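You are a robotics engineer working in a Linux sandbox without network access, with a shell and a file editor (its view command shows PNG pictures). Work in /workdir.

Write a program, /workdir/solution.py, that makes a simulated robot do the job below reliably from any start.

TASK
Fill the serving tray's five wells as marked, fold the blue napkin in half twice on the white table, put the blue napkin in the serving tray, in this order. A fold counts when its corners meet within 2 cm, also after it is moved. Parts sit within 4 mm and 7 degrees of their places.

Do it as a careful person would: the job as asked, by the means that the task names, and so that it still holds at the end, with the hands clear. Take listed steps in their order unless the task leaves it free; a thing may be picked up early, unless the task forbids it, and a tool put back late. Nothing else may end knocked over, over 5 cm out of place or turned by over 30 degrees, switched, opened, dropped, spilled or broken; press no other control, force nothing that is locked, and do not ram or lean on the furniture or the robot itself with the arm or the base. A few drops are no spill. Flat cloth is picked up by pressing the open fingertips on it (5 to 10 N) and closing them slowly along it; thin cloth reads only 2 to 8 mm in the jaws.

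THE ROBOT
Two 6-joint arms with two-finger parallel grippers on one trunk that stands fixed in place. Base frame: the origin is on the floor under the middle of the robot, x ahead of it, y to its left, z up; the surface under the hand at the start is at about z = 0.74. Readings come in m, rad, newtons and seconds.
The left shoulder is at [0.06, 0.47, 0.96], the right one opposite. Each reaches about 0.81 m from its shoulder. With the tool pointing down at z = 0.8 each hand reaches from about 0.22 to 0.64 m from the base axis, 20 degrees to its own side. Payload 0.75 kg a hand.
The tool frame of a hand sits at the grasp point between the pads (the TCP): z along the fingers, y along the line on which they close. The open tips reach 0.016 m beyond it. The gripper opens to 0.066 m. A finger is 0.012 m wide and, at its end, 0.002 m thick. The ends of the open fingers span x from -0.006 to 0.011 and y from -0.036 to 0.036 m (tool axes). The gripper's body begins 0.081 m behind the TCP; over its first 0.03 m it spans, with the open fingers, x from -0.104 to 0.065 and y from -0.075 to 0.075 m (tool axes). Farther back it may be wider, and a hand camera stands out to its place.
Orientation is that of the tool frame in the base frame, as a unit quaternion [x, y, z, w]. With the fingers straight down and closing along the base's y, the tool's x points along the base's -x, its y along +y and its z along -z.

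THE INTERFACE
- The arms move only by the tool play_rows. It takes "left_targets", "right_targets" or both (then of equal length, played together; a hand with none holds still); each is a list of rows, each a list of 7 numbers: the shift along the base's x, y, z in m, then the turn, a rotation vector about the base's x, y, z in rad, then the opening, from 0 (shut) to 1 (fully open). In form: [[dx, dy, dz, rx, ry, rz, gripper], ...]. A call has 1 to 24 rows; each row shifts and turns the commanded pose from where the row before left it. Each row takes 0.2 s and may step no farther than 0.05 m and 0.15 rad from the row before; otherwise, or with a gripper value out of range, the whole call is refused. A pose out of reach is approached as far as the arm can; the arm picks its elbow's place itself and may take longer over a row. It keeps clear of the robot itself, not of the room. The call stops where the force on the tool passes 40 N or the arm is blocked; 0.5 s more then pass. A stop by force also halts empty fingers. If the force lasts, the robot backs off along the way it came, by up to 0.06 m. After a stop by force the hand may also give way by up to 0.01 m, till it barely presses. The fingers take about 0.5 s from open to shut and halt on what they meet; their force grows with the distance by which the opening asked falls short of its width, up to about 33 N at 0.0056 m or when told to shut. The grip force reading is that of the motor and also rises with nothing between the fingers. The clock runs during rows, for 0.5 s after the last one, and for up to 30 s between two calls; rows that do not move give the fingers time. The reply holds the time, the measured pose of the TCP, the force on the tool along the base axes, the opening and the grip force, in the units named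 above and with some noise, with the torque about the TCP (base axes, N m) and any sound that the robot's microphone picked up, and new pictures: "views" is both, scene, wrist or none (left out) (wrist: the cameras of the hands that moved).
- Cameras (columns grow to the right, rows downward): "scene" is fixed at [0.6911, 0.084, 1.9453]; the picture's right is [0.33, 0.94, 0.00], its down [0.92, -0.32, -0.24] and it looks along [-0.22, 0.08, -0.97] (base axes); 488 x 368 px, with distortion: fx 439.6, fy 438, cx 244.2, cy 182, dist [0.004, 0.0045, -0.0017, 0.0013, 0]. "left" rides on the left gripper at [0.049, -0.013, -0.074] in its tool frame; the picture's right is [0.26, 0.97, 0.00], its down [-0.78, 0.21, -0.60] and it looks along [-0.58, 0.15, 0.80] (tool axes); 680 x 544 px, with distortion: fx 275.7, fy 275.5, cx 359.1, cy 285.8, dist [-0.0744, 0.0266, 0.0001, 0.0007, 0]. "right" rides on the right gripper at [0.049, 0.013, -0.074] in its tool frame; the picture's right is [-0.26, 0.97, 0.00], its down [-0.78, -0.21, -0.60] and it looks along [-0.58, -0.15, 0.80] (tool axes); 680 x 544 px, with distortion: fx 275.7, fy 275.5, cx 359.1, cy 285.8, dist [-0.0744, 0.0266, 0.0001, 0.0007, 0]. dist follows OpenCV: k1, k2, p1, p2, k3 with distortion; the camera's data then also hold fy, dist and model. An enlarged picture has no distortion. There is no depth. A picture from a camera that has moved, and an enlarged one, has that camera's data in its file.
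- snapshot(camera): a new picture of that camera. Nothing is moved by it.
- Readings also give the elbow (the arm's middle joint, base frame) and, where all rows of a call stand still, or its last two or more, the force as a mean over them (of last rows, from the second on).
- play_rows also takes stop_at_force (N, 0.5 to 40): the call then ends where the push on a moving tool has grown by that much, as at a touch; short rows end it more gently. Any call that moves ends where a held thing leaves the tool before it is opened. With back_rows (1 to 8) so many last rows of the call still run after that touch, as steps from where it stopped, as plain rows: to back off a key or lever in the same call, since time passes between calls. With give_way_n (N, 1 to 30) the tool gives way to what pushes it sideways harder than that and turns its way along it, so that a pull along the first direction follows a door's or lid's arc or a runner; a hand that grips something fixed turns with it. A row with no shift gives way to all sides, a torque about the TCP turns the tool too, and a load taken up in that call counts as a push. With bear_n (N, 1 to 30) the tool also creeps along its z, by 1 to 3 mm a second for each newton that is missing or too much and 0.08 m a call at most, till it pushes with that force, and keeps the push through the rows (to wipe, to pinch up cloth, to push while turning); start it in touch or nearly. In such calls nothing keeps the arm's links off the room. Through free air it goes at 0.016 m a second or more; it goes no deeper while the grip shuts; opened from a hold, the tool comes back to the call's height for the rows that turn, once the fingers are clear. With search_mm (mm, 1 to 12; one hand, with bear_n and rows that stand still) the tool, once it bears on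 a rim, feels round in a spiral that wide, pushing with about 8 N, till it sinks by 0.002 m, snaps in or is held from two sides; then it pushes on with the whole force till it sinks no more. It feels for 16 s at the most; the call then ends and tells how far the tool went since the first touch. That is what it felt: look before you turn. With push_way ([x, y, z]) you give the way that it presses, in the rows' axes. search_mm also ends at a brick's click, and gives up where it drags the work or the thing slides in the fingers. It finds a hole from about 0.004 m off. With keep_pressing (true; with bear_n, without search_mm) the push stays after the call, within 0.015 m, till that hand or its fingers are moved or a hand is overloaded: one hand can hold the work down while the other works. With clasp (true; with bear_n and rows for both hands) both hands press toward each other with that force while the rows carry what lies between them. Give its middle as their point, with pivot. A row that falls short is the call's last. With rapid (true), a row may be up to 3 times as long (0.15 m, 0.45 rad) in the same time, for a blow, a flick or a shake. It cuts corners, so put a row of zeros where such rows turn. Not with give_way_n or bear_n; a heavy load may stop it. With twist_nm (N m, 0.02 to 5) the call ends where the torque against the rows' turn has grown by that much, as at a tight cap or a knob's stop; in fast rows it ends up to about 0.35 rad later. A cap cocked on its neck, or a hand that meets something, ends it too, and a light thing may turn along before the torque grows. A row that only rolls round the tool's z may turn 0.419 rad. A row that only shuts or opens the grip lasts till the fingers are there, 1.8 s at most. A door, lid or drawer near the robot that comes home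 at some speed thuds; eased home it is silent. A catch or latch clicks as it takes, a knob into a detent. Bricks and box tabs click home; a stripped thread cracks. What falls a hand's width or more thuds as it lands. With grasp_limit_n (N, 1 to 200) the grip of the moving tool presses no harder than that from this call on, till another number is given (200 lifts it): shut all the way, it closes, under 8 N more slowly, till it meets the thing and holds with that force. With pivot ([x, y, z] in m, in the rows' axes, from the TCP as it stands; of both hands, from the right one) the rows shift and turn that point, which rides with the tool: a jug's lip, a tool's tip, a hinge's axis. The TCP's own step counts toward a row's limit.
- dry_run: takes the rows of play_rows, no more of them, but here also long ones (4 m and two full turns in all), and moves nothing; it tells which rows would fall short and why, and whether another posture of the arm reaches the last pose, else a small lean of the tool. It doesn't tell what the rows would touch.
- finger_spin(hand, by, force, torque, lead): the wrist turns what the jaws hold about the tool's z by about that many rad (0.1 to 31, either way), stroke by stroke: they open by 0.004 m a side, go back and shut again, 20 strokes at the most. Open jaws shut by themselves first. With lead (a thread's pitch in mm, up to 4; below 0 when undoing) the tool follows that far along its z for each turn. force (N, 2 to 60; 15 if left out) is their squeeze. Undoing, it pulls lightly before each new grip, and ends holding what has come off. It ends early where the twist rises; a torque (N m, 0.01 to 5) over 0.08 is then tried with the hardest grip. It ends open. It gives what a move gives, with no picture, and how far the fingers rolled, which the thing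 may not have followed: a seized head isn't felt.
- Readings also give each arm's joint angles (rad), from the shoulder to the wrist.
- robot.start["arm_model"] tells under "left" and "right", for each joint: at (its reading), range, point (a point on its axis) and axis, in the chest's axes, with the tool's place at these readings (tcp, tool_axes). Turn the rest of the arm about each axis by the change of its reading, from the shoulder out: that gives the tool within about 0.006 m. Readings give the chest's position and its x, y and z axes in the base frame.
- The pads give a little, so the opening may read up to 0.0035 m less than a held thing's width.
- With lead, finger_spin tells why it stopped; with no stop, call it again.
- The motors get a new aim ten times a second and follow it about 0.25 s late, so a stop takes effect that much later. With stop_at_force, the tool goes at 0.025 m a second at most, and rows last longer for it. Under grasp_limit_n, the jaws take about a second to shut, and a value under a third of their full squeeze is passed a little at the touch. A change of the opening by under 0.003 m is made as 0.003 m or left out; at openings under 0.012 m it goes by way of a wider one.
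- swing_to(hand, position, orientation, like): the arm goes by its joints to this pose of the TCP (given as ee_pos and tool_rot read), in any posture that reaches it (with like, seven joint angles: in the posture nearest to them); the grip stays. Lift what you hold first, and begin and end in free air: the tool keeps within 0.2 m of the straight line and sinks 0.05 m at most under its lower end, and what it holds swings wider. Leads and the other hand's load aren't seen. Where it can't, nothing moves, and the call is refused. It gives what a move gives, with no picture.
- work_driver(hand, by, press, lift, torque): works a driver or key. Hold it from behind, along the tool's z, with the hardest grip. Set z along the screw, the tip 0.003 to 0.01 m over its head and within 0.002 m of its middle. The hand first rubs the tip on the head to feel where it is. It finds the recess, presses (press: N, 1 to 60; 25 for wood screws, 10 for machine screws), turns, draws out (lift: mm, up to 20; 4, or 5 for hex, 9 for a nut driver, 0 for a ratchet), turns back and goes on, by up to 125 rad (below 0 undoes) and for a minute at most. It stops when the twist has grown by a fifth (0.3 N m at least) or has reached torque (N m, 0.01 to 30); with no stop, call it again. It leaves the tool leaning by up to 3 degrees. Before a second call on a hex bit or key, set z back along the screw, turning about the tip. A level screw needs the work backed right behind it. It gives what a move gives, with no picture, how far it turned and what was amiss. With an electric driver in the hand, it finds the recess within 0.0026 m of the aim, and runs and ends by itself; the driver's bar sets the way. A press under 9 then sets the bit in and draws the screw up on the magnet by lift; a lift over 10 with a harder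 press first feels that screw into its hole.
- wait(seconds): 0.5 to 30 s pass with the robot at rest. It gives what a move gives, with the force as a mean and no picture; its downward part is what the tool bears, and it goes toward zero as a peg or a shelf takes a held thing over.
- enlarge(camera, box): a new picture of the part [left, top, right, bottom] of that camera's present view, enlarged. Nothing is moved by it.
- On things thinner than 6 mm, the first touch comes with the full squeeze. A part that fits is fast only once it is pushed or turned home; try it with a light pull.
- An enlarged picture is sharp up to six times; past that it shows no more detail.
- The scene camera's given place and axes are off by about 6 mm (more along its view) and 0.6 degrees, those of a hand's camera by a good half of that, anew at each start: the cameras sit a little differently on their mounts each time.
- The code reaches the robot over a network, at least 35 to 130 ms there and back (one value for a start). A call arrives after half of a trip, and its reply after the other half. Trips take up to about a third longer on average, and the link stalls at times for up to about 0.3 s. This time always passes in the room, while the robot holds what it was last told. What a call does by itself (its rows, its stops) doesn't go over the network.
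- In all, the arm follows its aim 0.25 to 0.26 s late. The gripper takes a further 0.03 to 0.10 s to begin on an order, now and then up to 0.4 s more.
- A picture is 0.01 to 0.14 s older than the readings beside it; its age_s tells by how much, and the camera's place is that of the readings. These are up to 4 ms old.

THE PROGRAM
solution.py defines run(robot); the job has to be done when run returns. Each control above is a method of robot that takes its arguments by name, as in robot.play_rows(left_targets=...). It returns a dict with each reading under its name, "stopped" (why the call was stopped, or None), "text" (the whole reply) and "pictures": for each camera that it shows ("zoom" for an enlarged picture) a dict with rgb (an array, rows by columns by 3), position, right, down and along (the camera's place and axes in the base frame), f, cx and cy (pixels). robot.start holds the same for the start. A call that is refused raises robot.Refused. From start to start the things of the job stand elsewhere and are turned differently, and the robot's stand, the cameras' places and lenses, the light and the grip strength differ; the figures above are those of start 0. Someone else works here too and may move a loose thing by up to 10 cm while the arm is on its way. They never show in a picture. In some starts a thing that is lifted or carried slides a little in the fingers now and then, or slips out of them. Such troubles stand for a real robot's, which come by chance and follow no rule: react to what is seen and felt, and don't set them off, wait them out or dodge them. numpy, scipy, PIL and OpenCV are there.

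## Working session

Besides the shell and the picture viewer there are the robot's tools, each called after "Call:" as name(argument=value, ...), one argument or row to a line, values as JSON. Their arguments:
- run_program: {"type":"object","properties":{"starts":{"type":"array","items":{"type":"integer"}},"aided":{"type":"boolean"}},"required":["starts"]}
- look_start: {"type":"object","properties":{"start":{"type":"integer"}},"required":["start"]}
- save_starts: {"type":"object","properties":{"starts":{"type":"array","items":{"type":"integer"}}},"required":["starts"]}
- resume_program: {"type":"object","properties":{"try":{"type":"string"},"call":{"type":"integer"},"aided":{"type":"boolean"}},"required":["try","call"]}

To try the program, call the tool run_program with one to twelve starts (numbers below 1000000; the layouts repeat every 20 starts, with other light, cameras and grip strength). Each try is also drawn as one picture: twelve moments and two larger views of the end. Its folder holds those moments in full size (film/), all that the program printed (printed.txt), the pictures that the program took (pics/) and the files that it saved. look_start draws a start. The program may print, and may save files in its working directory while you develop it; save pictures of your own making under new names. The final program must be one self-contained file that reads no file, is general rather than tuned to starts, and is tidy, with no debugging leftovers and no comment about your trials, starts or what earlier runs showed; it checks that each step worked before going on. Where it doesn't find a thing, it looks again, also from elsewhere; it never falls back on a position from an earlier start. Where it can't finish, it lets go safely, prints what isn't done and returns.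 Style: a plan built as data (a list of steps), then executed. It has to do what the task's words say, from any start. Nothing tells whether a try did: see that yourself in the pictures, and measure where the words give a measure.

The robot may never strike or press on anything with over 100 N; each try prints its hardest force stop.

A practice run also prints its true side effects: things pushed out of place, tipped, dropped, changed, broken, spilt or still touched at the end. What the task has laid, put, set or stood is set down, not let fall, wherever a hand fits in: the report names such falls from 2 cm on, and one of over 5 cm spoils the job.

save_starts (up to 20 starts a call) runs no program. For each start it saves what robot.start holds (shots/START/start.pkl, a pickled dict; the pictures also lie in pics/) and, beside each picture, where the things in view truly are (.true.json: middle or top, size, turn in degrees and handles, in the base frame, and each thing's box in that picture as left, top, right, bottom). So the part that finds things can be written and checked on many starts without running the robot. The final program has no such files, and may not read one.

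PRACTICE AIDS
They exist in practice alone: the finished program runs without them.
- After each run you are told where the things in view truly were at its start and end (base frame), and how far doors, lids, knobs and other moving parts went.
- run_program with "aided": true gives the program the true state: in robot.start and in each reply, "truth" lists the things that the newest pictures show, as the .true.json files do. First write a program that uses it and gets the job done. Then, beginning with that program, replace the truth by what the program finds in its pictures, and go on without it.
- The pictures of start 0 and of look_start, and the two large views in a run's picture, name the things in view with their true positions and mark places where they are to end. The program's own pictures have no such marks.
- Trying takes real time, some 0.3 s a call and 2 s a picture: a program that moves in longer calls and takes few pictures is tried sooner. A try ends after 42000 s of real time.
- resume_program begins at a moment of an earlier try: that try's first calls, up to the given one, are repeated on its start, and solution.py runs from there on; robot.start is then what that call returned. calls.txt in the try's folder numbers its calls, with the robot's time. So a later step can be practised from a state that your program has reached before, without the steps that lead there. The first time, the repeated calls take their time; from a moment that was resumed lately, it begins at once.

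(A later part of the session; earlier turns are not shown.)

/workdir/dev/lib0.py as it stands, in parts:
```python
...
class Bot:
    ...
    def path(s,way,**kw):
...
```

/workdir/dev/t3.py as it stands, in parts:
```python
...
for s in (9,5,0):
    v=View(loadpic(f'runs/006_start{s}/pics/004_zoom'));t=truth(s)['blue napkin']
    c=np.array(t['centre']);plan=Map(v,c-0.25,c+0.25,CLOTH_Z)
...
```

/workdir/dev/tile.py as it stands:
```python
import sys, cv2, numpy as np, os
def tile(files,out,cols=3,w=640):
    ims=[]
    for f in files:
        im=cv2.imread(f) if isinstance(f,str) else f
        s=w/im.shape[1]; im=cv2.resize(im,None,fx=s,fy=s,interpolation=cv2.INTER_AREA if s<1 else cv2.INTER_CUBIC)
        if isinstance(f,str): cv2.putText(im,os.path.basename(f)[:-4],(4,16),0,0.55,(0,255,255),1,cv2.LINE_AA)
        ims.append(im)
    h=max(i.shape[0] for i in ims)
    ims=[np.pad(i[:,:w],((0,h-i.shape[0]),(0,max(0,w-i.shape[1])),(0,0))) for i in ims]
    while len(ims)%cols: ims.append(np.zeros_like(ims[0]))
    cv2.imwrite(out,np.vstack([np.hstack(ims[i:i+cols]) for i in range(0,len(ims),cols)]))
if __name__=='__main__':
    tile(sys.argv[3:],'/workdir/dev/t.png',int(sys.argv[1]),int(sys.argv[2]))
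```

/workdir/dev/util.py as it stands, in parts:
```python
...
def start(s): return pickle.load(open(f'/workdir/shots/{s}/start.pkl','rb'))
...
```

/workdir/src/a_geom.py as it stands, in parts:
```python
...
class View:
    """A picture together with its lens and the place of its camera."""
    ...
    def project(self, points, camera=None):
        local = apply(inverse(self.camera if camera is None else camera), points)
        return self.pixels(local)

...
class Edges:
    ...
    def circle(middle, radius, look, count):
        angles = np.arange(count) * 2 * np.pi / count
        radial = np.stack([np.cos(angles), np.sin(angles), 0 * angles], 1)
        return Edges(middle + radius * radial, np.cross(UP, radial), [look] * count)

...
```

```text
[10] t=30.8 (672) | l [303.2  88.5 779.9] F[ 4.8 -8.4 -4.3] T[12. -1.  3.] w0.0 | r [ 307.4 -193.4  776.2] F[ 6.2  4.1 -3.8] T[-6. 12.  7.] w2.0 
    NAPKIN laid [[357, -118, 741], [452, -175, 744], [391, -343, 741], [641, -88, 741]] 0.777 0.51 d03 d12 d01 d23 286 179 111 357
[11] t=32.7 (712) | l [304.1  87.6 779.9] F[ 1.5 -1.9 -0.1] T[ 7.  8. -4.] w14.0 | r [ 306.8 -193.   776.4] F[ 5.8  5.2 -4.7] T[5. 5. 6.] w14.0 
[12] t=34.7 (751) | l [259.9  92.3 815.9] F[ 2.5 -3.2 -4.7] T[-9. -4. -7.] w14.0 | r [ 258.4 -191.3  818.7] F[ 3.8  4.7 -3.8] T[-2. -8. 17.] w14.0 
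[13] t=38.6 (766) | l [ 238.9  553.  1012.4] F[-4.5 -3.8 -3.7] T[ 8. -4. 12.] w14.0 | r [ 235.  -494.3 1002.6] F[-0.3  1.1 -4.6] T[-3. -8. -8.] w14.0 
    NAPKIN end [[357, -118, 741], [453, -175, 744], [392, -344, 741], [641, -88, 741]] 0.776 0.53 d03 d12 d01 d23 286 180 112 357
    seen [[273.0, -225.0], [384.0, -343.0], [633.0, -91.0], [510.0, 3.0]] [162.  354.3 154.8 328.9] 0.495

start 8: the program ran to its end; ended at 36 s after 14 calls; force stops 0; side effects: none; picture: runs/007_start8/film.png
truly, at the start (base frame, m): serving tray middle [0.453, 0.354, 0.756], turned -94.0 degrees; juice glass middle [0.437, 0.27, 0.786], turned -94.0 degrees; green dip pot middle [0.346, 0.321, 0.769], turned -94.0 degrees; yellow butter pot middle [0.352, 0.421, 0.767], turned -94.0 degrees; white salt shaker middle [0.449, 0.45, 0.773], turned -94.0 degrees; black pepper shaker middle [0.444, 0.365, 0.773], turned -94.0 degrees; blue napkin middle [0.424, -0.084, 0.74], its own corners [[0.265, 0.126, 0.741], [0.219, -0.234, 0.741], [0.575, -0.287, 0.741], [0.621, 0.074, 0.741]], 100% lying open; white table top [0.52, 0.08, 0.74], turned -90.0 degrees; serving tray top [0.412, 0.357, 0.746], turned -94.0 degrees
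truly, at the end (base frame, m): serving tray middle [0.453, 0.354, 0.756], turned -94.0 degrees; juice glass middle [0.437, 0.27, 0.786], turned -94.0 degrees; green dip pot middle [0.346, 0.321, 0.769], turned -94.0 degrees; yellow butter pot middle [0.352, 0.421, 0.767], turned -94.0 degrees; white salt shaker middle [0.449, 0.45, 0.773], turned -94.0 degrees; black pepper shaker middle [0.444, 0.365, 0.773], turned -94.0 degrees; blue napkin middle [0.437, -0.086, 0.74], its own corners [[0.28, 0.124, 0.741], [0.236, -0.237, 0.741], [0.586, -0.288, 0.741], [0.632, 0.073, 0.741]], 100% lying open; white table top [0.52, 0.08, 0.74], turned -90.0 degrees; serving tray top [0.412, 0.357, 0.746], turned -94.0 degrees; red screw cap middle [0.28, -0.478, 0.757], turned 0.0 degrees; yellow screw cap middle [0.28, -0.543, 0.757], turned 0.0 degrees; white dripper middle [0.355, -0.503, 0.76], turned 0.0 degrees; blue screw cap middle [0.28, -0.608, 0.757], turned 0.0 degrees; white dripper middle [0.355, -0.551, 0.76], turned 0.0 degrees; white dripper middle [0.355, -0.599, 0.76], turned 0.0 degrees; dripper stand middle [0.355, -0.575, 0.748], turned -90.0 degrees
8) | l [436.1  81.5 764.8] F[-7.9 10.2  2.5] T[ 5.  6. -9.] w30.0 | r [ 385.1 -245.3  778.6] F[-6.1 -4.1  2.8] T[-1. 13.  3.] w30.0 
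    settle left [ 0.9 -8.4  4.7] [-0.2 -1.6 -0. ]
    settle right [ 5.7  4.4 -9.2] [-0.1 -2.5  0.1]
[5] t=11.2 (58) | l [437.6  70.5 769.1] F[0.6 0.2 1. ] T[  0.  13. -11.] w30.0 | r [ 390.2 -239.5  767.3] F[-6.5 -4.1  1.3] T[-2.  9.  2.] w30.0 
    settle left [-0.6  2.7  0.3] [0.3 0.4 0. ]
    settle right [ 0.6 -1.8  2. ] [-0.1 -0.1 -0.1]
[6] t=13.3 (106) | l [439.1  69.3 758.1] F[-4.7  5.6  5.2] T[22. 26. -6.] w30.2 | r [ 393.  -237.7  758. ] F[-5.3 -4.3  5.2] T[-13.  30.   5.] w30.0 
    pressed left [ 2.2 -3.9  0.6] [-0.7 -0.6 -0. ]
    bearings left 224 0.72 1.1 [-0.9  0.9  0.6 -1.4 -1.5 -1.1]
       seen left [ 1.3 -3.1  1.2] [-0.9 -0.6  0.1]
    pressed right [2.  3.5 0.5] [ 0.4 -0.4 -0.2]
    bearings right 230 0.76 1.8 [-2.4 -0.5  1.  -0.6 -0.4 -1.1]
       seen right [-0.3  3.   1.5] [ 0.4 -0.3 -0.2]
[7] t=19.8 (335) | l [438.8  67.2 758. ] F[-1.8  1.9  7.3] T[ 5. -9.  0.] w0.8 | r [ 393.9 -236.4  758.1] F[-3.3 -3.   7.1] T[-3.  2.  7.] w1.1 
[8] t=21.2 (367) | l [429.8  76.9 794.6] F[ 1.7 -1.5 -4.6] T[ -3. -10.  -4.] w0.5 | r [ 386.4 -241.2  803.4] F[ 3.3  2.4 -3.9] T[ 9. -1.  6.] w0.3 
[9] t=25.0 (389) | l [542.  106.2 969.9] F[-10.8   7.9  -2.2] T[-1. -8. 10.] w0.5 | r [ 542.9 -207.4  958. ] F[-14.1  -7.2  -3.3] T[  4. -11. -14.] w0.3 
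    NAPKIN hanging [[280, 124, 741], [236, -237, 741], [586, -288, 741], [632, 73, 741]] 0.743 1.0 d03 d12 d01 d23 356 354 364 364
[10] t=29.5 (412) | l [306.7 107.9 778. ] F[ 6.3 -8.4 -4.9] T[  8.   7. -12.] w0.5 | r [ 305.2 -211.8  771.9] F[ 5.8  4.  -4. ] T[-6. 10.  6.] w0.3 
    NAPKIN laid [[280, 124, 741], [236, -237, 741], [586, -288, 741], [632, 73, 741]] 0.743 1.0 d03 d12 d01 d23 356 354 364 364
[11] t=30.5 (417) | l [305.7 109.1 778.5] F[ 4.5 -6.1 -4.2] T[-4. -5. -2.] w13.5 | r [ 305.2 -211.7  772. ] F[ 4.8  4.1 -3.7] T[-6.  6.  6.] w14.3 
[12] t=32.5 (429) | l [260.4 109.4 818.2] F[ 3.9 -6.4 -5.2] T[ -4. -10. -11.] w13.5 | r [ 261.8 -207.3  815.5] F[ 4.9  2.9 -4.6] T[ 4. -9. 14.] w14.3 
[13] t=36.1 (447) | l [ 238.2  551.9 1010.4] F[-4.  -2.3 -4.5] T[ 5. -3.  5.] w13.5 | r [ 237.8 -492.9 1002.3] F[-0.5  0.9 -4.9] T[ -1. -11.   0.] w14.3 
    NAPKIN end [[280, 124, 741], [236, -237, 741], [586, -288, 741], [632, 73, 741]] 0.743 1.0 d03 d12 d01 d23 356 354 364 364
    seen [[230.0, -230.0], [577.0, -283.0], [623.0, 75.0], [275.0, 116.0]] [351.  360.9 350.4 348.9] 0.967

start 9: the program ran to its end; ended at 33 s after 14 calls; force stops 0; side effects: none; picture: runs/007_start9/film.png
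truly, at the start (base frame, m): serving tray middle [0.446, 0.347, 0.756], turned -91.0 degrees; juice glass middle [0.434, 0.262, 0.786], turned -91.0 degrees; green dip pot middle [0.34, 0.309, 0.769], turned -91.0 degrees; yellow butter pot middle [0.342, 0.409, 0.767], turned -91.0 degrees; white salt shaker middle [0.438, 0.442, 0.773], turned -91.0 degrees; black pepper shaker middle [0.436, 0.357, 0.773], turned -91.0 degrees; blue napkin middle [0.462, -0.107, 0.74], its own corners [[0.293, 0.095, 0.741], [0.264, -0.267, 0.741], [0.623, -0.302, 0.741], [0.651, 0.06, 0.741]], 100% lying open; white table top [0.52, 0.08, 0.74], turned -90.0 degrees; serving tray top [0.405, 0.348, 0.746], turned -91.0 degrees
truly, at the end (base frame, m): serving tray middle [0.446, 0.347, 0.756], turned -91.0 degrees; juice glass middle [0.434, 0.262, 0.786], turned -91.0 degrees; green dip pot middle [0.34, 0.309, 0.769], turned -91.0 degrees; yellow butter pot middle [0.342, 0.409, 0.767], turned -91.0 degrees; white salt shaker middle [0.438, 0.442, 0.773], turned -91.0 degrees; black pepper shaker middle [0.436, 0.357, 0.773], turned -91.0 degrees; blue napkin middle [0.475, -0.108, 0.74], its own corners [[0.309, 0.095, 0.741], [0.28, -0.267, 0.741], [0.633, -0.304, 0.741], [0.665, 0.058, 0.741]], 100% lying open; white table top [0.52, 0.08, 0.74], turned -90.0 degrees; serving tray top [0.405, 0.348, 0.746], turned -91.0 degrees; red screw cap middle [0.28, -0.478, 0.757], turned 0.0 degrees; yellow screw cap middle [0.28, -0.543, 0.757], turned 0.0 degrees; white dripper middle [0.355, -0.503, 0.76], turned 0.0 degrees; blue screw cap middle [0.28, -0.608, 0.757], turned 0.0 degrees; white dripper middle [0.355, -0.551, 0.76], turned 0.0 degrees; white dripper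 middle [0.355, -0.599, 0.76], turned 0.0 degrees; dripper stand middle [0.355, -0.575, 0.748], turned -90.0 degrees
-5.6 -21.7  44.6]
[4] t=10.4 (56) | l [468.4  46.7 764.4] F[-10.9  11.5   2.3] T[ 4.  5. -8.] w29.1 | r [ 440.8 -266.4  775.7] F[-6.6 -3.8  3.2] T[1. 9. 2.] w29.1 
    settle left [ 1.6 -5.5  5.3] [-0.3 -1.6 -0. ]
    settle right [ 4.4  3.7 -6.4] [-0.5 -2.4  0.3]
[5] t=12.1 (67) | l [469.3  40.4 769.7] F[-5.5  6.3  2.3] T[ 2.  9. -6.] w29.1 | r [ 445.1 -262.6  768.4] F[-6.8 -3.   2.5] T[10. -2.  4.] w29.1 
    settle left [0.6 0.8 0. ] [0.3 0.3 0.2]
    settle right [0.1 0.2 1.1] [ 0.2  0.  -0.2]
[6] t=14.3 (107) | l [473.1  36.4 758.9] F[-8.1  8.8  6.1] T[12. 13. -9.] w29.5 | r [ 447.4 -260.8  757.5] F[-5.9 -3.9  7.5] T[-2. 18.  2.] w29.5 
    pressed left [ 3.2 -4.8  1.2] [-1.  -0.9  0.1]
    bearings left 197 0.61 3.1 [-2.7  2.8  1.5  3.6 -2.4  1.1]
       seen left [ 0.5 -2.   2.7] [-1.2 -0.7  0. ]
    pressed right [2.2 1.4 0. ] [ 0.6 -0.1 -0.2]
    bearings right 239 0.79 2.0 [-2.  -0.6  1.1  0.1 -2.   4.3]
       seen right [0.2 0.8 1.2] [ 0.7 -0.1 -0.4]
[7] t=17.1 (195) | l [474.3  32.4 758.6] F[-0.1  0.6 10.2] T[20. 14.  0.] w0.0 | r [ 447.4 -258.9  757.4] F[-5.7 -3.  10.1] T[-3.  5.  2.] w0.0 
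[8] t=18.6 (224) | l [463.1  49.4 783.9] F[-0.2 -0.3 -3.9] T[-10.  -2. -10.] w0.0 | r [ 438.  -263.6  798.7] F[-0.1  1.3 -4.8] T[-6. -2. -2.] w0.0 
[9] t=22.0 (243) | l [540.2  96.9 966.1] F[-8.   5.9 -3.9] T[-2. -9.  4.] w0.0 | r [ 548.6 -202.5  962.2] F[-13.4  -7.5  -3.4] T[-1. -7. -8.] w0.0 
    NAPKIN hanging [[309, 95, 741], [280, -267, 741], [633, -304, 741], [665, 58, 741]] 0.742 1.0 d03 d12 d01 d23 358 355 363 363
[10] t=26.5 (265) | l [303.   98.3 782.9] F[ 5.5 -8.1 -4.3] T[5. 1. 9.] w0.0 | r [ 307.8 -203.3  776.1] F[ 4.9  5.1 -3.6] T[-3.  9.  3.] w0.0 
    NAPKIN laid [[309, 95, 741], [280, -267, 741], [633, -304, 741], [665, 58, 741]] 0.742 1.0 d03 d12 d01 d23 358 355 363 363
[11] t=27.5 (270) | l [302.6  98.3 782.5] F[ 4.6 -7.5 -4.2] T[ 8. -1. -5.] w13.9 | r [ 306.6 -203.4  775.3] F[ 5.6  5.1 -4.2] T[-9.  2.  0.] w13.9 
[12] t=29.5 (282) | l [261.  101.8 817.1] F[ 3.5 -5.8 -4.3] T[ -4.  -5. -12.] w13.9 | r [ 261.2 -201.3  816.5] F[ 3.1  3.4 -3.8] T[ 6. -2. 10.] w13.9 
[13] t=33.1 (298) | l [ 237.2  552.1 1009.3] F[-3.6 -1.4 -3.8] T[ 4. -2. 11.] w13.9 | r [ 239.  -493.6 1001.6] F[ 1.   0.1 -4.2] T[ 7. -8. -4.] w13.9 
    NAPKIN end [[309, 95, 741], [280, -267, 741], [633, -304, 741], [665, 58, 741]] 0.742 1.0 d03 d12 d01 d23 358 355 363 363
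    seen [[280.0, -264.0], [630.0, -305.0], [664.0, 55.0], [311.0, 83.0]] [352.4 361.6 354.1 348.4] 0.969

start 10: the program ran to its end; ended at 37 s after 14 calls; force stops 0; side effects: none; picture: runs/007_start10/film.png
truly, at the start (base frame, m): serving tray middle [0.608, 0.373, 0.756], turned -12.0 degrees; juice glass middle [0.69, 0.347, 0.786], turned -12.0 degrees; green dip pot middle [0.627, 0.263, 0.769], turned -12.0 degrees; yellow butter pot middle [0.529, 0.283, 0.767], turned -12.0 degrees; white salt shaker middle [0.513, 0.383, 0.773], turned -12.0 degrees; black pepper shaker middle [0.597, 0.366, 0.773], turned -12.0 degrees; blue napkin middle [0.506, -0.069, 0.74], its own corners [[0.336, 0.132, 0.741], [0.309, -0.229, 0.741], [0.667, -0.263, 0.741], [0.695, 0.099, 0.741]], 100% lying open; white table top [0.57, 0.13, 0.74], turned -90.0 degrees; serving tray top [0.6, 0.333, 0.746], turned -12.0 degrees
truly, at the end (base frame, m): serving tray middle [0.608, 0.373, 0.756], turned -12.0 degrees; juice glass middle [0.69, 0.347, 0.786], turned -12.0 degrees; green dip pot middle [0.627, 0.263, 0.769], turned -12.0 degrees; yellow butter pot middle [0.529, 0.283, 0.767], turned -12.0 degrees; white salt shaker middle [0.513, 0.383, 0.773], turned -12.0 degrees; black pepper shaker middle [0.597, 0.366, 0.773], turned -12.0 degrees; blue napkin middle [0.514, -0.069, 0.74], its own corners [[0.344, 0.131, 0.741], [0.32, -0.231, 0.741], [0.676, -0.261, 0.741], [0.698, 0.102, 0.741]], 100% lying open; white table top [0.57, 0.13, 0.74], turned -90.0 degrees; serving tray top [0.6, 0.333, 0.746], turned -12.0 degrees; yellow screw cap middle [0.33, -0.493, 0.757], turned 0.0 degrees; red screw cap middle [0.33, -0.428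, 0.757], turned 0.0 degrees; blue screw cap middle [0.33, -0.558, 0.757], turned 0.0 degrees; white dripper middle [0.405, -0.501, 0.76], turned 0.0 degrees; white dripper middle [0.405, -0.453, 0.76], turned 0.0 degrees; green screw cap middle [0.33, -0.623, 0.757], turned 0.0 degrees; white dripper middle [0.405, -0.549, 0.76], turned 0.0 degrees
 | l [502.4  76.6 762.4] F[-13.1  10.2   1.9] T[  0.  12. -11.] w18.4 | r [ 472.1 -257.9  772.6] F[-9.2 -5.   3.5] T[1. 9. 4.] w18.4 
    settle left [ 4.3 -7.6  6.4] [ 0.2 -1.8 -0. ]
    settle right [ 5.8  5.3 -3.2] [-0.1 -2.9 -0.2]
[5] t=11.3 (77) | l [507.6  68.9 769.4] F[-10.7   9.5   1.9] T[  1.  10. -11.] w18.4 | r [ 478.3 -252.4  769.7] F[-8.1 -4.9  2.4] T[ 1. 11.  5.] w18.4 
    settle left [-0.8 -0.1 -0.2] [-0.3  0.1 -0.3]
    settle right [-0.3 -0.3 -0.2] [0.3 0.3 0.1]
[6] t=13.5 (124) | l [510.9  63.5 760.6] F[-10.5   9.    5.2] T[ 15.   7. -14.] w18.4 | r [ 481.5 -250.6  759.8] F[-7.6 -4.7  6.5] T[-7. 23.  6.] w18.4 
    pressed left [ 3.9 -4.7  2.7] [-1.  -0.1 -0.1]
    bearings left 150 0.56 2.8 [-2.5  2.5  1.1  4.3 -1.7  3.2]
       seen left [ 3.9 -4.7  2.7] [-1.  -0.1 -0.1]
    pressed right [3.6 2.1 2.3] [ 0.9 -0.1 -0.1]
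    bearings right 158 0.66 2.4 [-3.2 -1.4  0.1  1.7 -2.1 -0. ]
       seen right [0.5 0.8 2.4] [ 1.  -0.2 -0.2]
[7] t=19.8 (339) | l [511.3  60.5 760.4] F[-4.   3.8  8.9] T[ 12. -10.  -8.] w0.0 | r [ 483.5 -248.9  759.8] F[-4.7 -2.8  8.8] T[-2. -8. -1.] w1.0 
[8] t=21.3 (384) | l [498.2  73.4 785.4] F[ 0.2  1.6 -5.1] T[-9. -4. -7.] w0.0 | r [ 473.1 -254.2  797.9] F[ 6.8  4.6 -3.9] T[  6. -16.  -4.] w0.3 
[9] t=24.6 (404) | l [540.2 103.4 968.7] F[-3.   2.3 -1.1] T[ 4. 12. -8.] w0.0 | r [ 547.2 -211.4  961.8] F[-3.6 -2.3 -0.6] T[ -8.   5. -16.] w0.3 
    NAPKIN hanging [[344, 131, 741], [320, -231, 741], [676, -261, 741], [698, 102, 741]] 0.743 1.0 d03 d12 d01 d23 355 357 363 364
[10] t=29.1 (428) | l [305.2 107.8 784.4] F[ 7.  -6.3 -4.2] T[ 5.  8. -3.] w0.0 | r [ 304.  -212.5  776.8] F[ 5.6  4.2 -3.4] T[-3. 12. -1.] w0.3 
    NAPKIN laid [[344, 131, 741], [320, -231, 741], [676, -261, 741], [698, 102, 741]] 0.743 1.0 d03 d12 d01 d23 355 357 363 364
[11] t=31.0 (435) | l [304.7 108.5 784.6] F[-1.2  1.5  0.4] T[  0. -11.  -2.] w13.9 | r [ 303.7 -212.6  776.8] F[ 4.9  4.4 -4.3] T[ 7. -9. -5.] w13.6 
[12] t=33.0 (447) | l [261.9 109.9 814.5] F[ 3.6 -3.6 -3.4] T[-8. -3. -5.] w13.9 | r [ 261.9 -208.3  815.6] F[ 3.7  3.3 -4. ] T[ 3. -4. 12.] w13.6 
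[13] t=36.7 (465) | l [ 238.2  551.8 1006.3] F[-4.5 -3.9 -3.7] T[10. -1. 11.] w13.9 | r [ 237.1 -494.2 1002.7] F[-0.8  0.4 -5.5] T[-2. -6.  8.] w13.6 
    NAPKIN end [[344, 131, 741], [320, -231, 741], [676, -261, 741], [698, 102, 741]] 0.743 1.0 d03 d12 d01 d23 355 357 363 364
    seen [[308.0, -249.0], [664.0, -282.0], [686.0, 81.0], [333.0, 99.0]] [357.5 363.7 353.5 348.9] 0.982

start 11: the program ran to its end; ended at 44 s after 14 calls; force stops 0; side effects: none; picture: runs/007_start11/film.png
truly, at the start (base frame, m): serving tray middle [0.527, 0.384, 0.756], turned 85.0 degrees; juice glass middle [0.544, 0.468, 0.786], turned 85.0 degrees; green dip pot middle [0.635, 0.415, 0.769], turned 85.0 degrees; yellow butter pot middle [0.627, 0.316, 0.767], turned 85.0 degrees; white salt shaker middle [0.529, 0.289, 0.773], turned 85.0 degrees; black pepper shaker middle [0.536, 0.373, 0.773], turned 85.0 degrees; blue napkin middle [0.467, -0.003, 0.74], its own corners [[0.259, 0.158, 0.741], [0.308, -0.202, 0.741], [0.665, -0.159, 0.741], [0.616, 0.201, 0.741]], 100% lying open; white table top [0.52, 0.18, 0.74], turned -90.0 degrees; serving tray top [0.569, 0.381, 0.746], turned 85.0 degrees
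truly, at the end (base frame, m): serving tray middle [0.527, 0.384, 0.756], turned 85.0 degrees; juice glass middle [0.544, 0.468, 0.786], turned 85.0 degrees; green dip pot middle [0.635, 0.415, 0.769], turned 85.0 degrees; yellow butter pot middle [0.627, 0.316, 0.767], turned 85.0 degrees; white salt shaker middle [0.529, 0.289, 0.773], turned 85.0 degrees; black pepper shaker middle [0.536, 0.373, 0.773], turned 85.0 degrees; blue napkin middle [0.359, -0.066, 0.742], its own corners [[0.446, 0.12, 0.741], [0.441, -0.243, 0.741], [0.444, -0.245, 0.742], [0.437, 0.118, 0.742]], 50% lying open; white table top [0.52, 0.18, 0.74], turned -90.0 degrees; serving tray top [0.569, 0.381, 0.746], turned 85.0 degrees; blue screw cap middle [0.28, -0.508, 0.757], turned 0.0 degrees; green screw cap middle [0.28, -0.573, 0.757], turned 0.0 degrees; yellow screw cap middle [0.28, -0.443, 0.757], turned 0.0 degrees; white dripper middle [0.355, -0.499, 0.76], turned 0.0 degrees; white dripper middle [0.355, -0.547, 0.76], turned 0.0 degrees; white dripper middle [0.355, -0.451, 0.76], turned 0.0 degrees; dripper stand middle [0.355, -0.475, 0.748], turned -90.0 degrees
| l [449.1 169.4 765.1] F[-5.1  6.5  1.6] T[ 2. 11. -8.] w66.0 | r [ 485.3 -151.8  773.9] F[-8.8 -7.   1.9] T[-1.  9.  9.] w66.0 
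    settle left [ 2.2 -6.   4.4] [ 0.2 -1.3 -0.1]
    settle right [ 4.7  4.4 -5.8] [-0.  -2.8 -0.4]
[5] t=11.4 (65) | l [450.6 162.2 769.5] F[-7.1  6.7  2.9] T[-2.  7. -6.] w66.0 | r [ 489.8 -148.1  767.7] F[-7.7 -5.9  2.2] T[-4. 10. 12.] w66.0 
    settle left [ 0.6  1.1 -0. ] [-0.1 -0.   0.2]
    settle right [0.2 1.3 0.8] [-0.1 -0.2  0.1]
[6] t=13.6 (112) | l [452.9 160.2 756.7] F[-6.1  5.9  5.8] T[ 15.  45. -11.] w63.1 | r [ 492.5 -145.1  755.7] F[-6.6 -5.6  5.7] T[-18.  45.  15.] w63.1 
    pressed left [ 1.6 -3.2 -0.8] [-0.5 -0.5  0.2]
    bearings left 353 0.77 2.6 [-1.5  2.9  1.6  2.5  1.  -1. ]
       seen left [ 0.1 -0.3  0.9] [-0.5 -0.3  0.3]
    pressed right [ 1.1  1.3 -1.8] [ 0.4 -0.  -0.2]
    bearings right 307 0.66 2.6 [-2.  -2.   2.3 -2.4  1.1 -3.6]
       seen right [-0.9 -0.7  0.5] [ 0.3  0.1 -0. ]
[7] t=21.9 (429) | l [453.5 157.5 756.4] F[-5.9  4.9  8.7] T[ 0. -5.  6.] w7.9 | r [ 493.4 -141.4  755.8] F[-3.3 -2.4  8.8] T[ -8. -11.  -2.] w2.9 
[8] t=23.4 (475) | l [446.  162.8 799. ] F[ 6.7 -6.3 -4.3] T[ -7.  -9. -11.] w2.2 | r [ 479.8 -146.2  793.7] F[ 0.5  3.1 -3.9] T[  5. -14.   4.] w2.9 
[9] t=27.0 (590) | l [539.5 106.3 961.2] F[-12.5   8.7  -3.3] T[ 2. -7. 13.] w2.2 | r [ 545.4 -201.9  967.5] F[-13.3  -5.4  -3.7] T[11. -9. -2.] w2.9 
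    NAPKIN hanging [[534, 123, 787], [536, -239, 805], [541, -238, 805], [548, 121, 805]] 0.966 0.09 d03 d12 d01 d23 23 5 362 359
[10] t=31.5 (727) | l [303.9 105.  773.6] F[  5.6 -10.2  -4.8] T[ 4. 10. -6.] w2.2 | r [ 306.5 -204.8  782.5] F[ 5.4  6.6 -3.7] T[ 2.  7. 10.] w2.9 
    NAPKIN laid [[449, 122, 741], [440, -242, 741], [442, -244, 742], [443, 118, 742]] 0.78 0.46 d03 d12 d01 d23 7 3 364 362
[11] t=38.0 (891) | l [303.5 104.4 773.7] F[-1.   2.   0.1] T[-6.  1.  1.] w14.3 | r [ 304.2 -207.8  781.4] F[ 3.6  4.3 -3.7] T[-4.  9.  5.] w13.9 
[12] t=40.0 (932) | l [262.9 112.2 813.2] F[ 2.8 -4.1 -3.9] T[ -4.  -3. -15.] w14.3 | r [ 259.6 -212.7  814.9] F[ 3.6  1.9 -2.9] T[ 8. -2.  3.] w13.9 
[13] t=43.7 (953) | l [ 239.6  556.6 1005.3] F[-3.8 -2.2 -4.1] T[ 8. -4. 13.] w14.3 | r [ 238.5 -498.5 1000. ] F[-1.2  2.8 -4. ] T[ -4. -11.   9.] w13.9 
    NAPKIN end [[446, 120, 741], [441, -243, 741], [444, -245, 742], [437, 118, 742]] 0.759 0.5 d03 d12 d01 d23 9 4 363 363
    seen [[279.0, 120.0], [293.0, -237.0], [450.0, -224.0], [442.0, 131.0]] [357.3 157.5 355.1 163.4] 0.463
```

```bash
cd /workdir; ls runs/007_start11/pics | grep png | tr '\n' ' '; python3 dev/tile.py 4 480 runs/007_start{3,4,6,11}/pics/015_zoom.png runs/007_start11/pics/{007_left,008_left,008_right,010_left,011_left,011_right,013_left,013_right}.png
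```

```text
000_left.png 000_right.png 000_scene.png 002_zoom.png 003_left.png 003_right.png 007_left.png 007_right.png 009_left.png 009_right.png 011_left.png 011_right.png 012_left.png 012_right.png 012_scene.png 013_left.png 013_right.png 013_scene.png 016_left.png 016_right.png 019_zoom.png [ WARN:0@0.016] global loadsave.cpp:275 findDecoder imread_('runs/007_start3/pics/015_zoom.png'): can't open/read file: check file path/integrity
Traceback (most recent call last):
  File "/workdir/dev/tile.py", line 14, in <module>
    tile(sys.argv[3:],'/workdir/dev/t.png',int(sys.argv[1]),int(sys.argv[2]))
    ~~~~^^^^^^^^^^^^^^^^^^^^^^^^^^^^^^^^^^^^^^^^^^^^^^^^^^^^^^^^^^^^^^^^^^^^^
  File "/workdir/dev/tile.py", line 6, in tile
    s=w/im.shape[1]; im=cv2.resize(im,None,fx=s,fy=s,interpolation=cv2.INTER_AREA if s<1 else cv2.INTER_CUBIC)
        ^^^^^^^^
AttributeError: 'NoneType' object has no attribute 'shape'
```

View /workdir/dev/t.png

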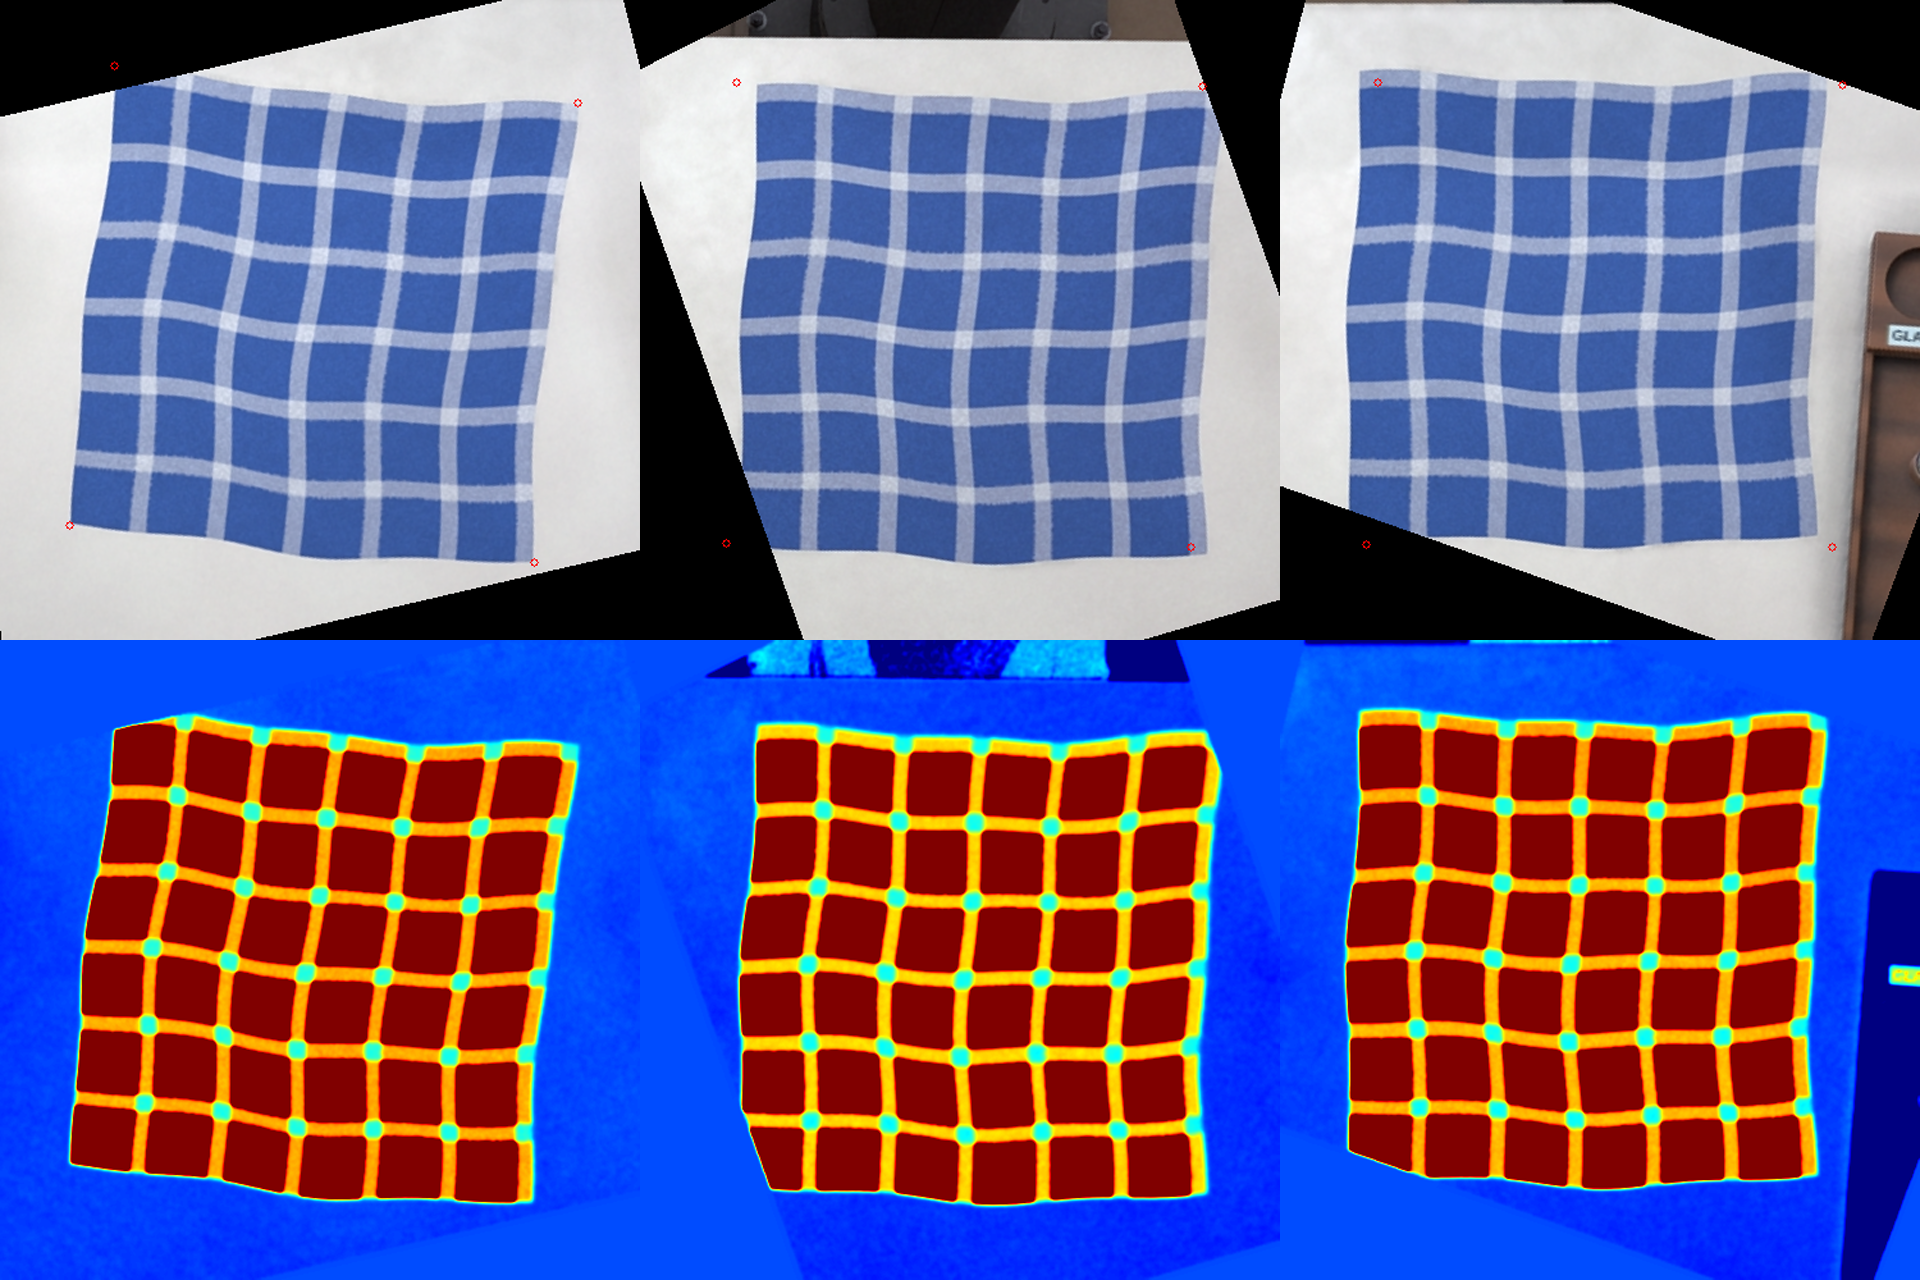

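```bash
cd /workdir; python3 dev/tile.py 4 480 runs/007_start{3,4,6,11}/pics/019_zoom.png runs/007_start11/pics/{007_left,009_left,013_left,016_left}.png runs/007_start{0,2}/pics/{007_left,009_left}.png
```

```text
[ WARN:0@0.016] global loadsave.cpp:275 findDecoder imread_('runs/007_start3/pics/019_zoom.png'): can't open/read file: check file path/integrity
Traceback (most recent call last):
  File "/workdir/dev/tile.py", line 14, in <module>
    tile(sys.argv[3:],'/workdir/dev/t.png',int(sys.argv[1]),int(sys.argv[2]))
    ~~~~^^^^^^^^^^^^^^^^^^^^^^^^^^^^^^^^^^^^^^^^^^^^^^^^^^^^^^^^^^^^^^^^^^^^^
  File "/workdir/dev/tile.py", line 6, in tile
    s=w/im.shape[1]; im=cv2.resize(im,None,fx=s,fy=s,interpolation=cv2.INTER_AREA if s<1 else cv2.INTER_CUBIC)
        ^^^^^^^^
AttributeError: 'NoneType' object has no attribute 'shape'
```

View /workdir/dev/t.png

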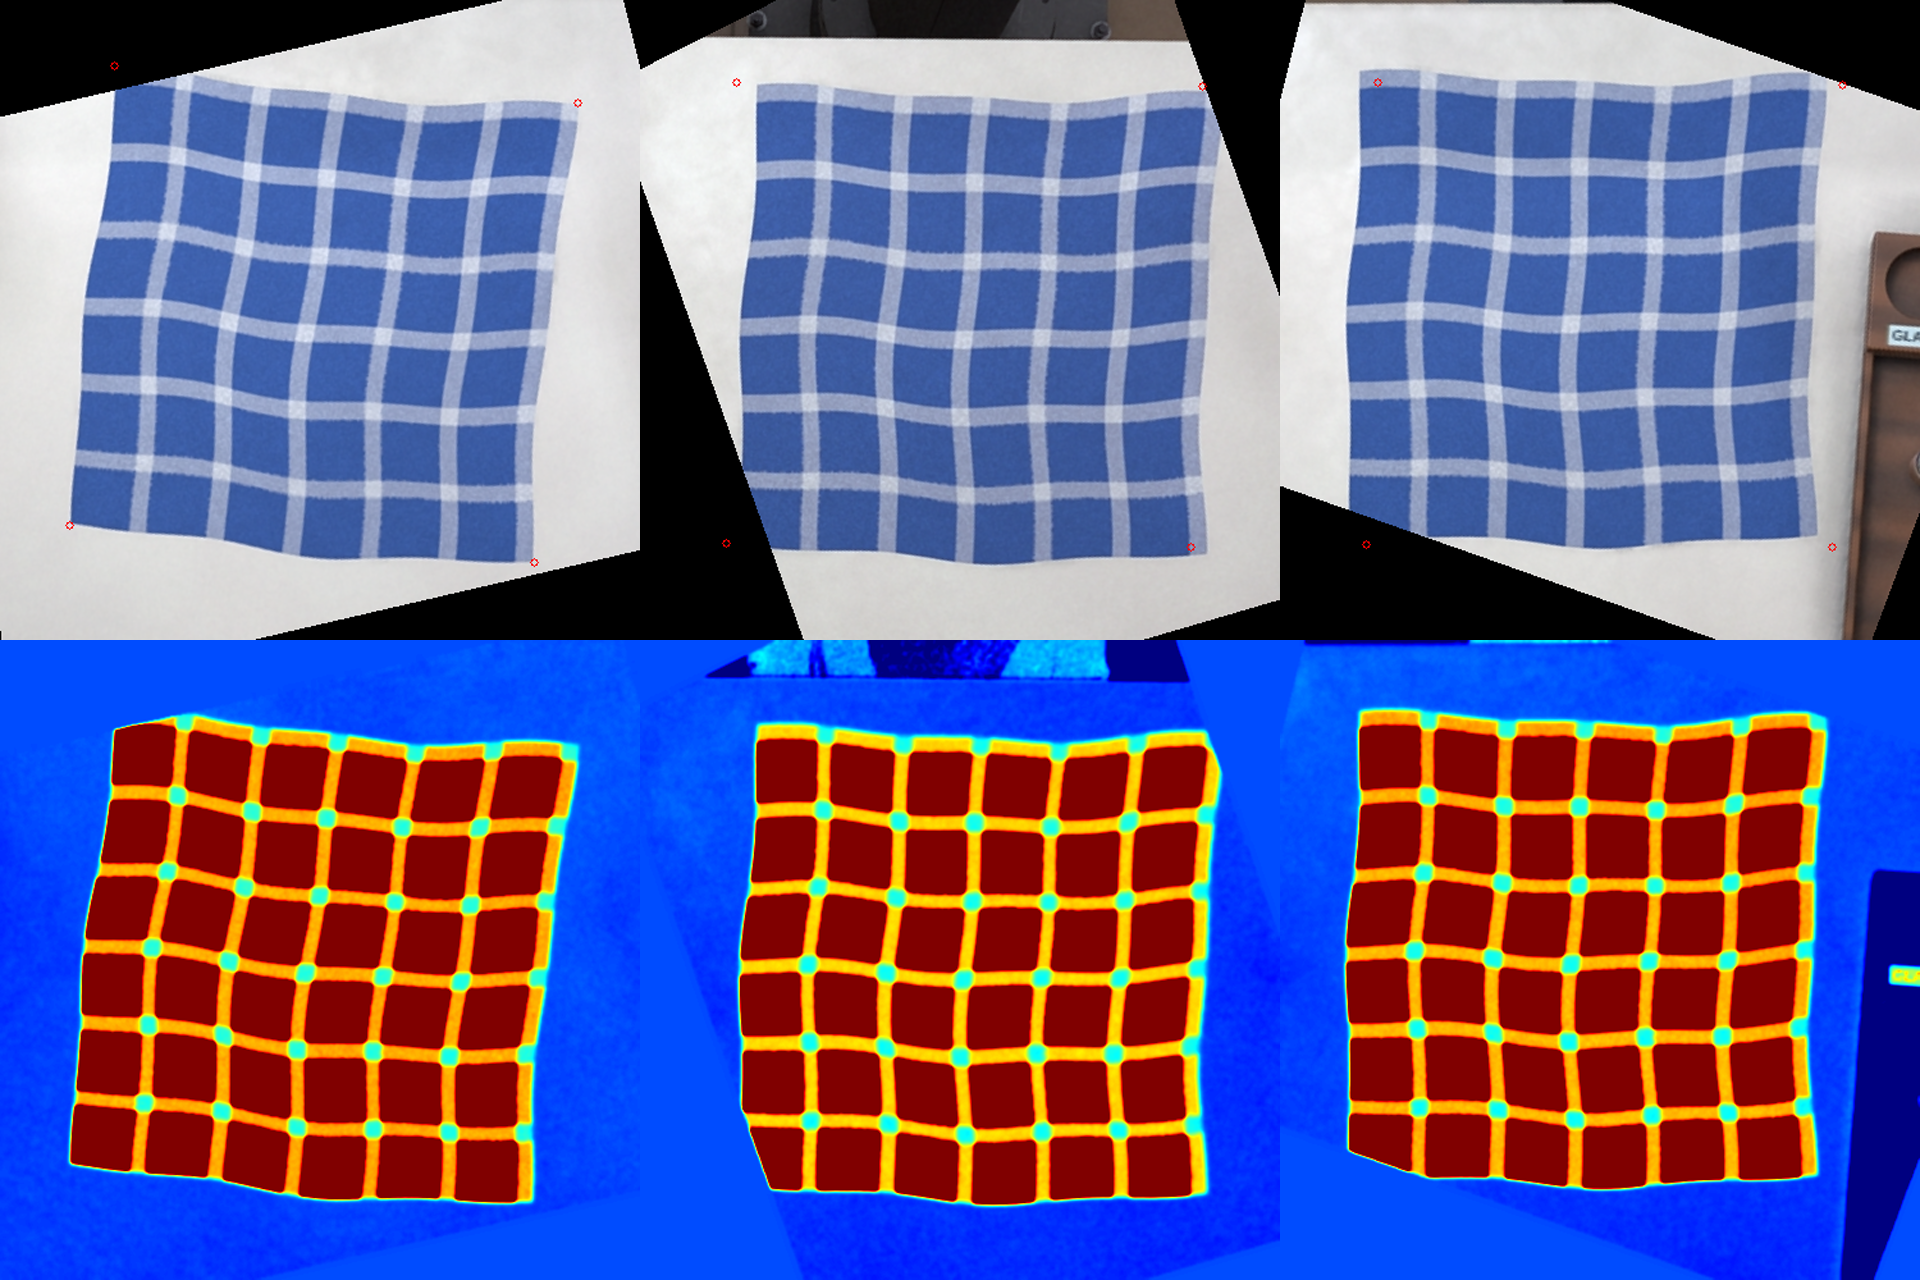

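```bash
cd /workdir; cat > dev/pic.py <<'EOF'
"""usage: pic.py COLS WIDTH run:starts:kind:indices ...   e.g. 007:3,4:zoom:-1"""
import sys, glob, os, cv2; sys.path.insert(0,'/workdir/dev')
from tile import tile
if os.path.exists('/workdir/dev/t.png'): os.remove('/workdir/dev/t.png')
ims=[]
for a in sys.argv[3:]:
    run,starts,kinds,idx=a.split(':')
    for s in starts.split(','):
      for kind in kinds.split(','):
        d=glob.glob(f'/workdir/runs/{run}_start{s}*')
        d=[x for x in d if x.endswith(f'start{s}')] or d
        fs=sorted(glob.glob(d[0]+f'/pics/*_{kind}.png'))
        for i in (range(len(fs)) if idx=='all' else map(int,idx.split(','))):
            if not -len(fs)<=i<len(fs): continue
            im=cv2.imread(fs[i]); im=cv2.LUT(im,((__import__('numpy').arange(256)/255)**0.8*255).astype('uint8')); cv2.putText(im,f's{s} {os.path.basename(fs[i])[:-4]}',(4,24),0,0.8*im.shape[1]/680,(0,255,255),2,cv2.LINE_AA); ims.append(im)
tile(ims,'/workdir/dev/t.png',int(sys.argv[1]),int(sys.argv[2]))
EOF
python3 dev/pic.py 4 450 007:3,4,6,11:zoom:-1 007:11:left:2,3,6,7 007:0,2:left:2,3
```

```text
(no output)
```

View /workdir/dev/t.png

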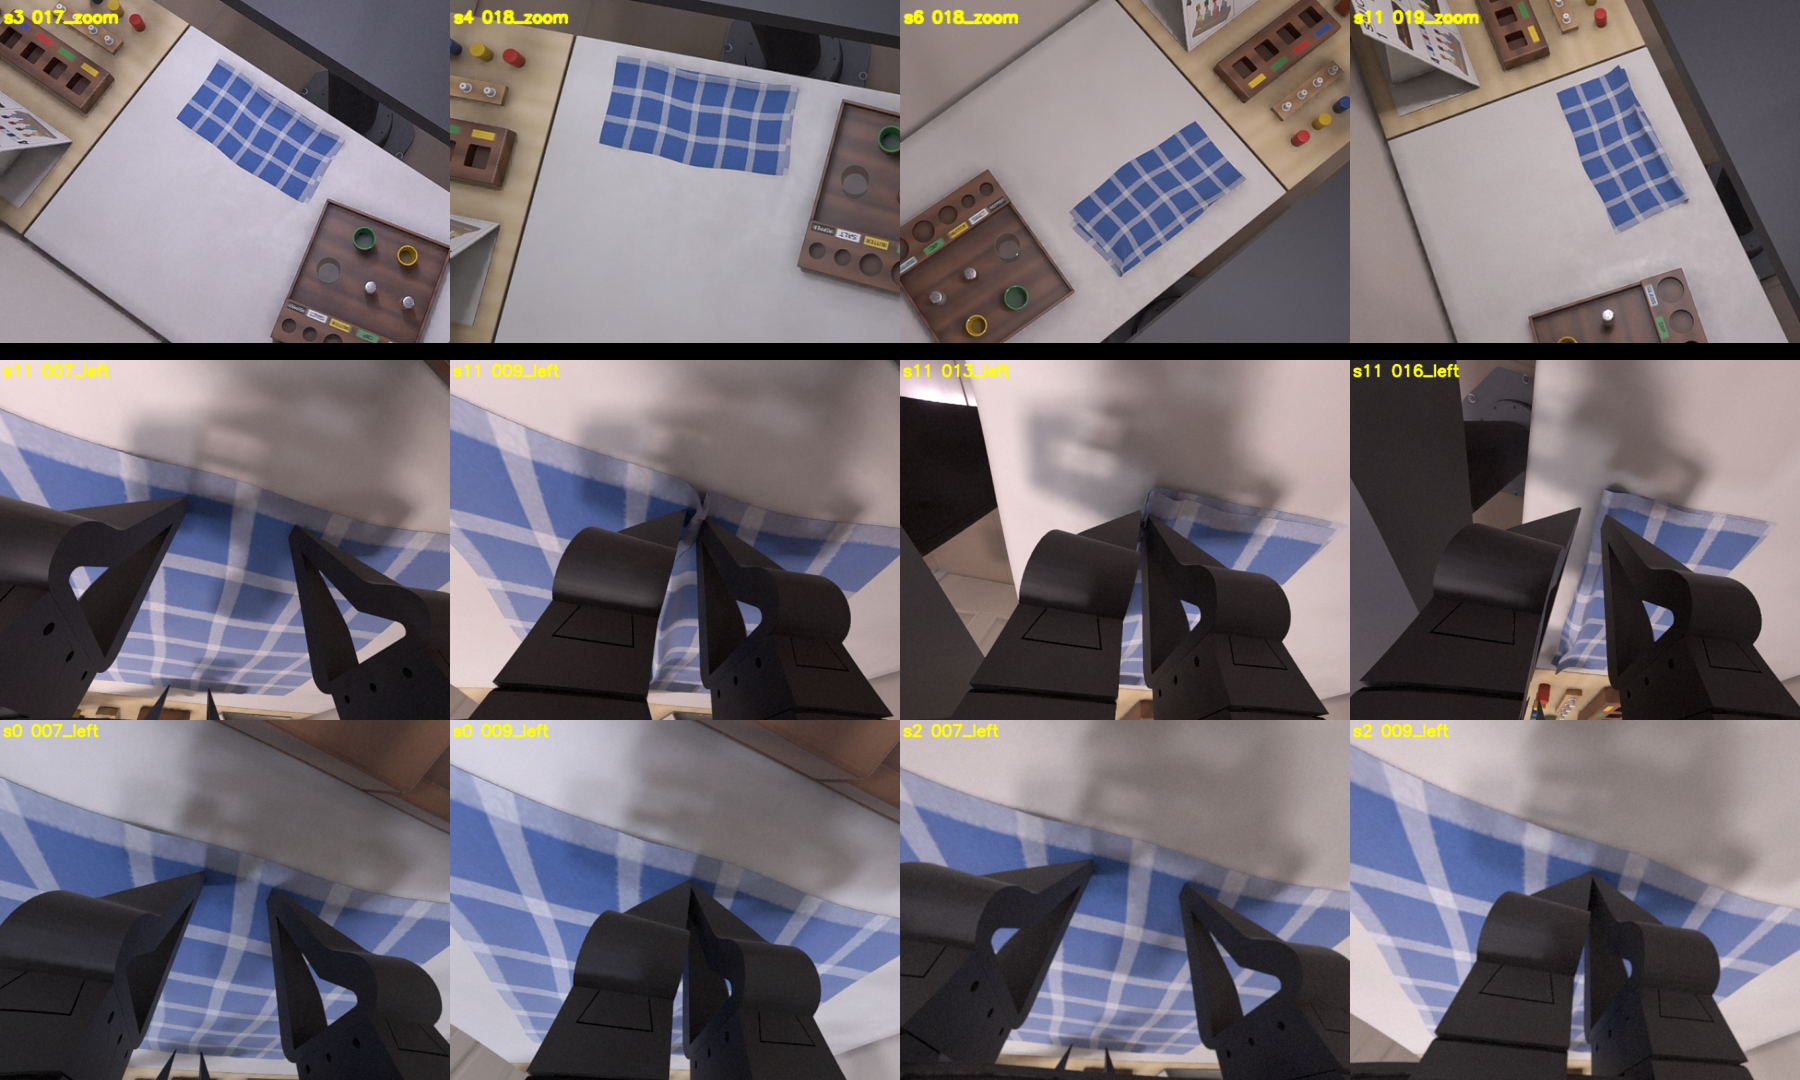

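```bash
cd /workdir; cat > dev/t4.py <<'EOF'
from t1 import *
ims=[]
for s in (3,4,8,9,16,17,18,1):
    v=View(start(s)['pictures']['scene'])
    im=np.clip((v.rgb/255.)**0.6*255,0,255).astype(np.uint8)[:,:,::-1].copy();im=cv2.resize(im,None,fx=2,fy=2,interpolation=cv2.INTER_CUBIC)
    for x,z,c in ((0.17,0.83,(0,0,255)),(0.19,0.83,(0,255,0)),(0.21,0.83,(255,0,0))):
        for p in v.project(np.array([[x,y,z] for y in np.arange(-0.6,0.61,0.1)])): cv2.circle(im,(int(2*p[0]+.5),int(2*p[1]+.5)),2,c,-1)
    cv2.putText(im,str(v.camera[:3,3].round(2)),(4,24),0,0.8,(0,255,255),2);ims.append(im)
tile(ims[:6],'dev/t.png',3,640)
EOF
python3 dev/t4.py
```

```text
(no output)
```

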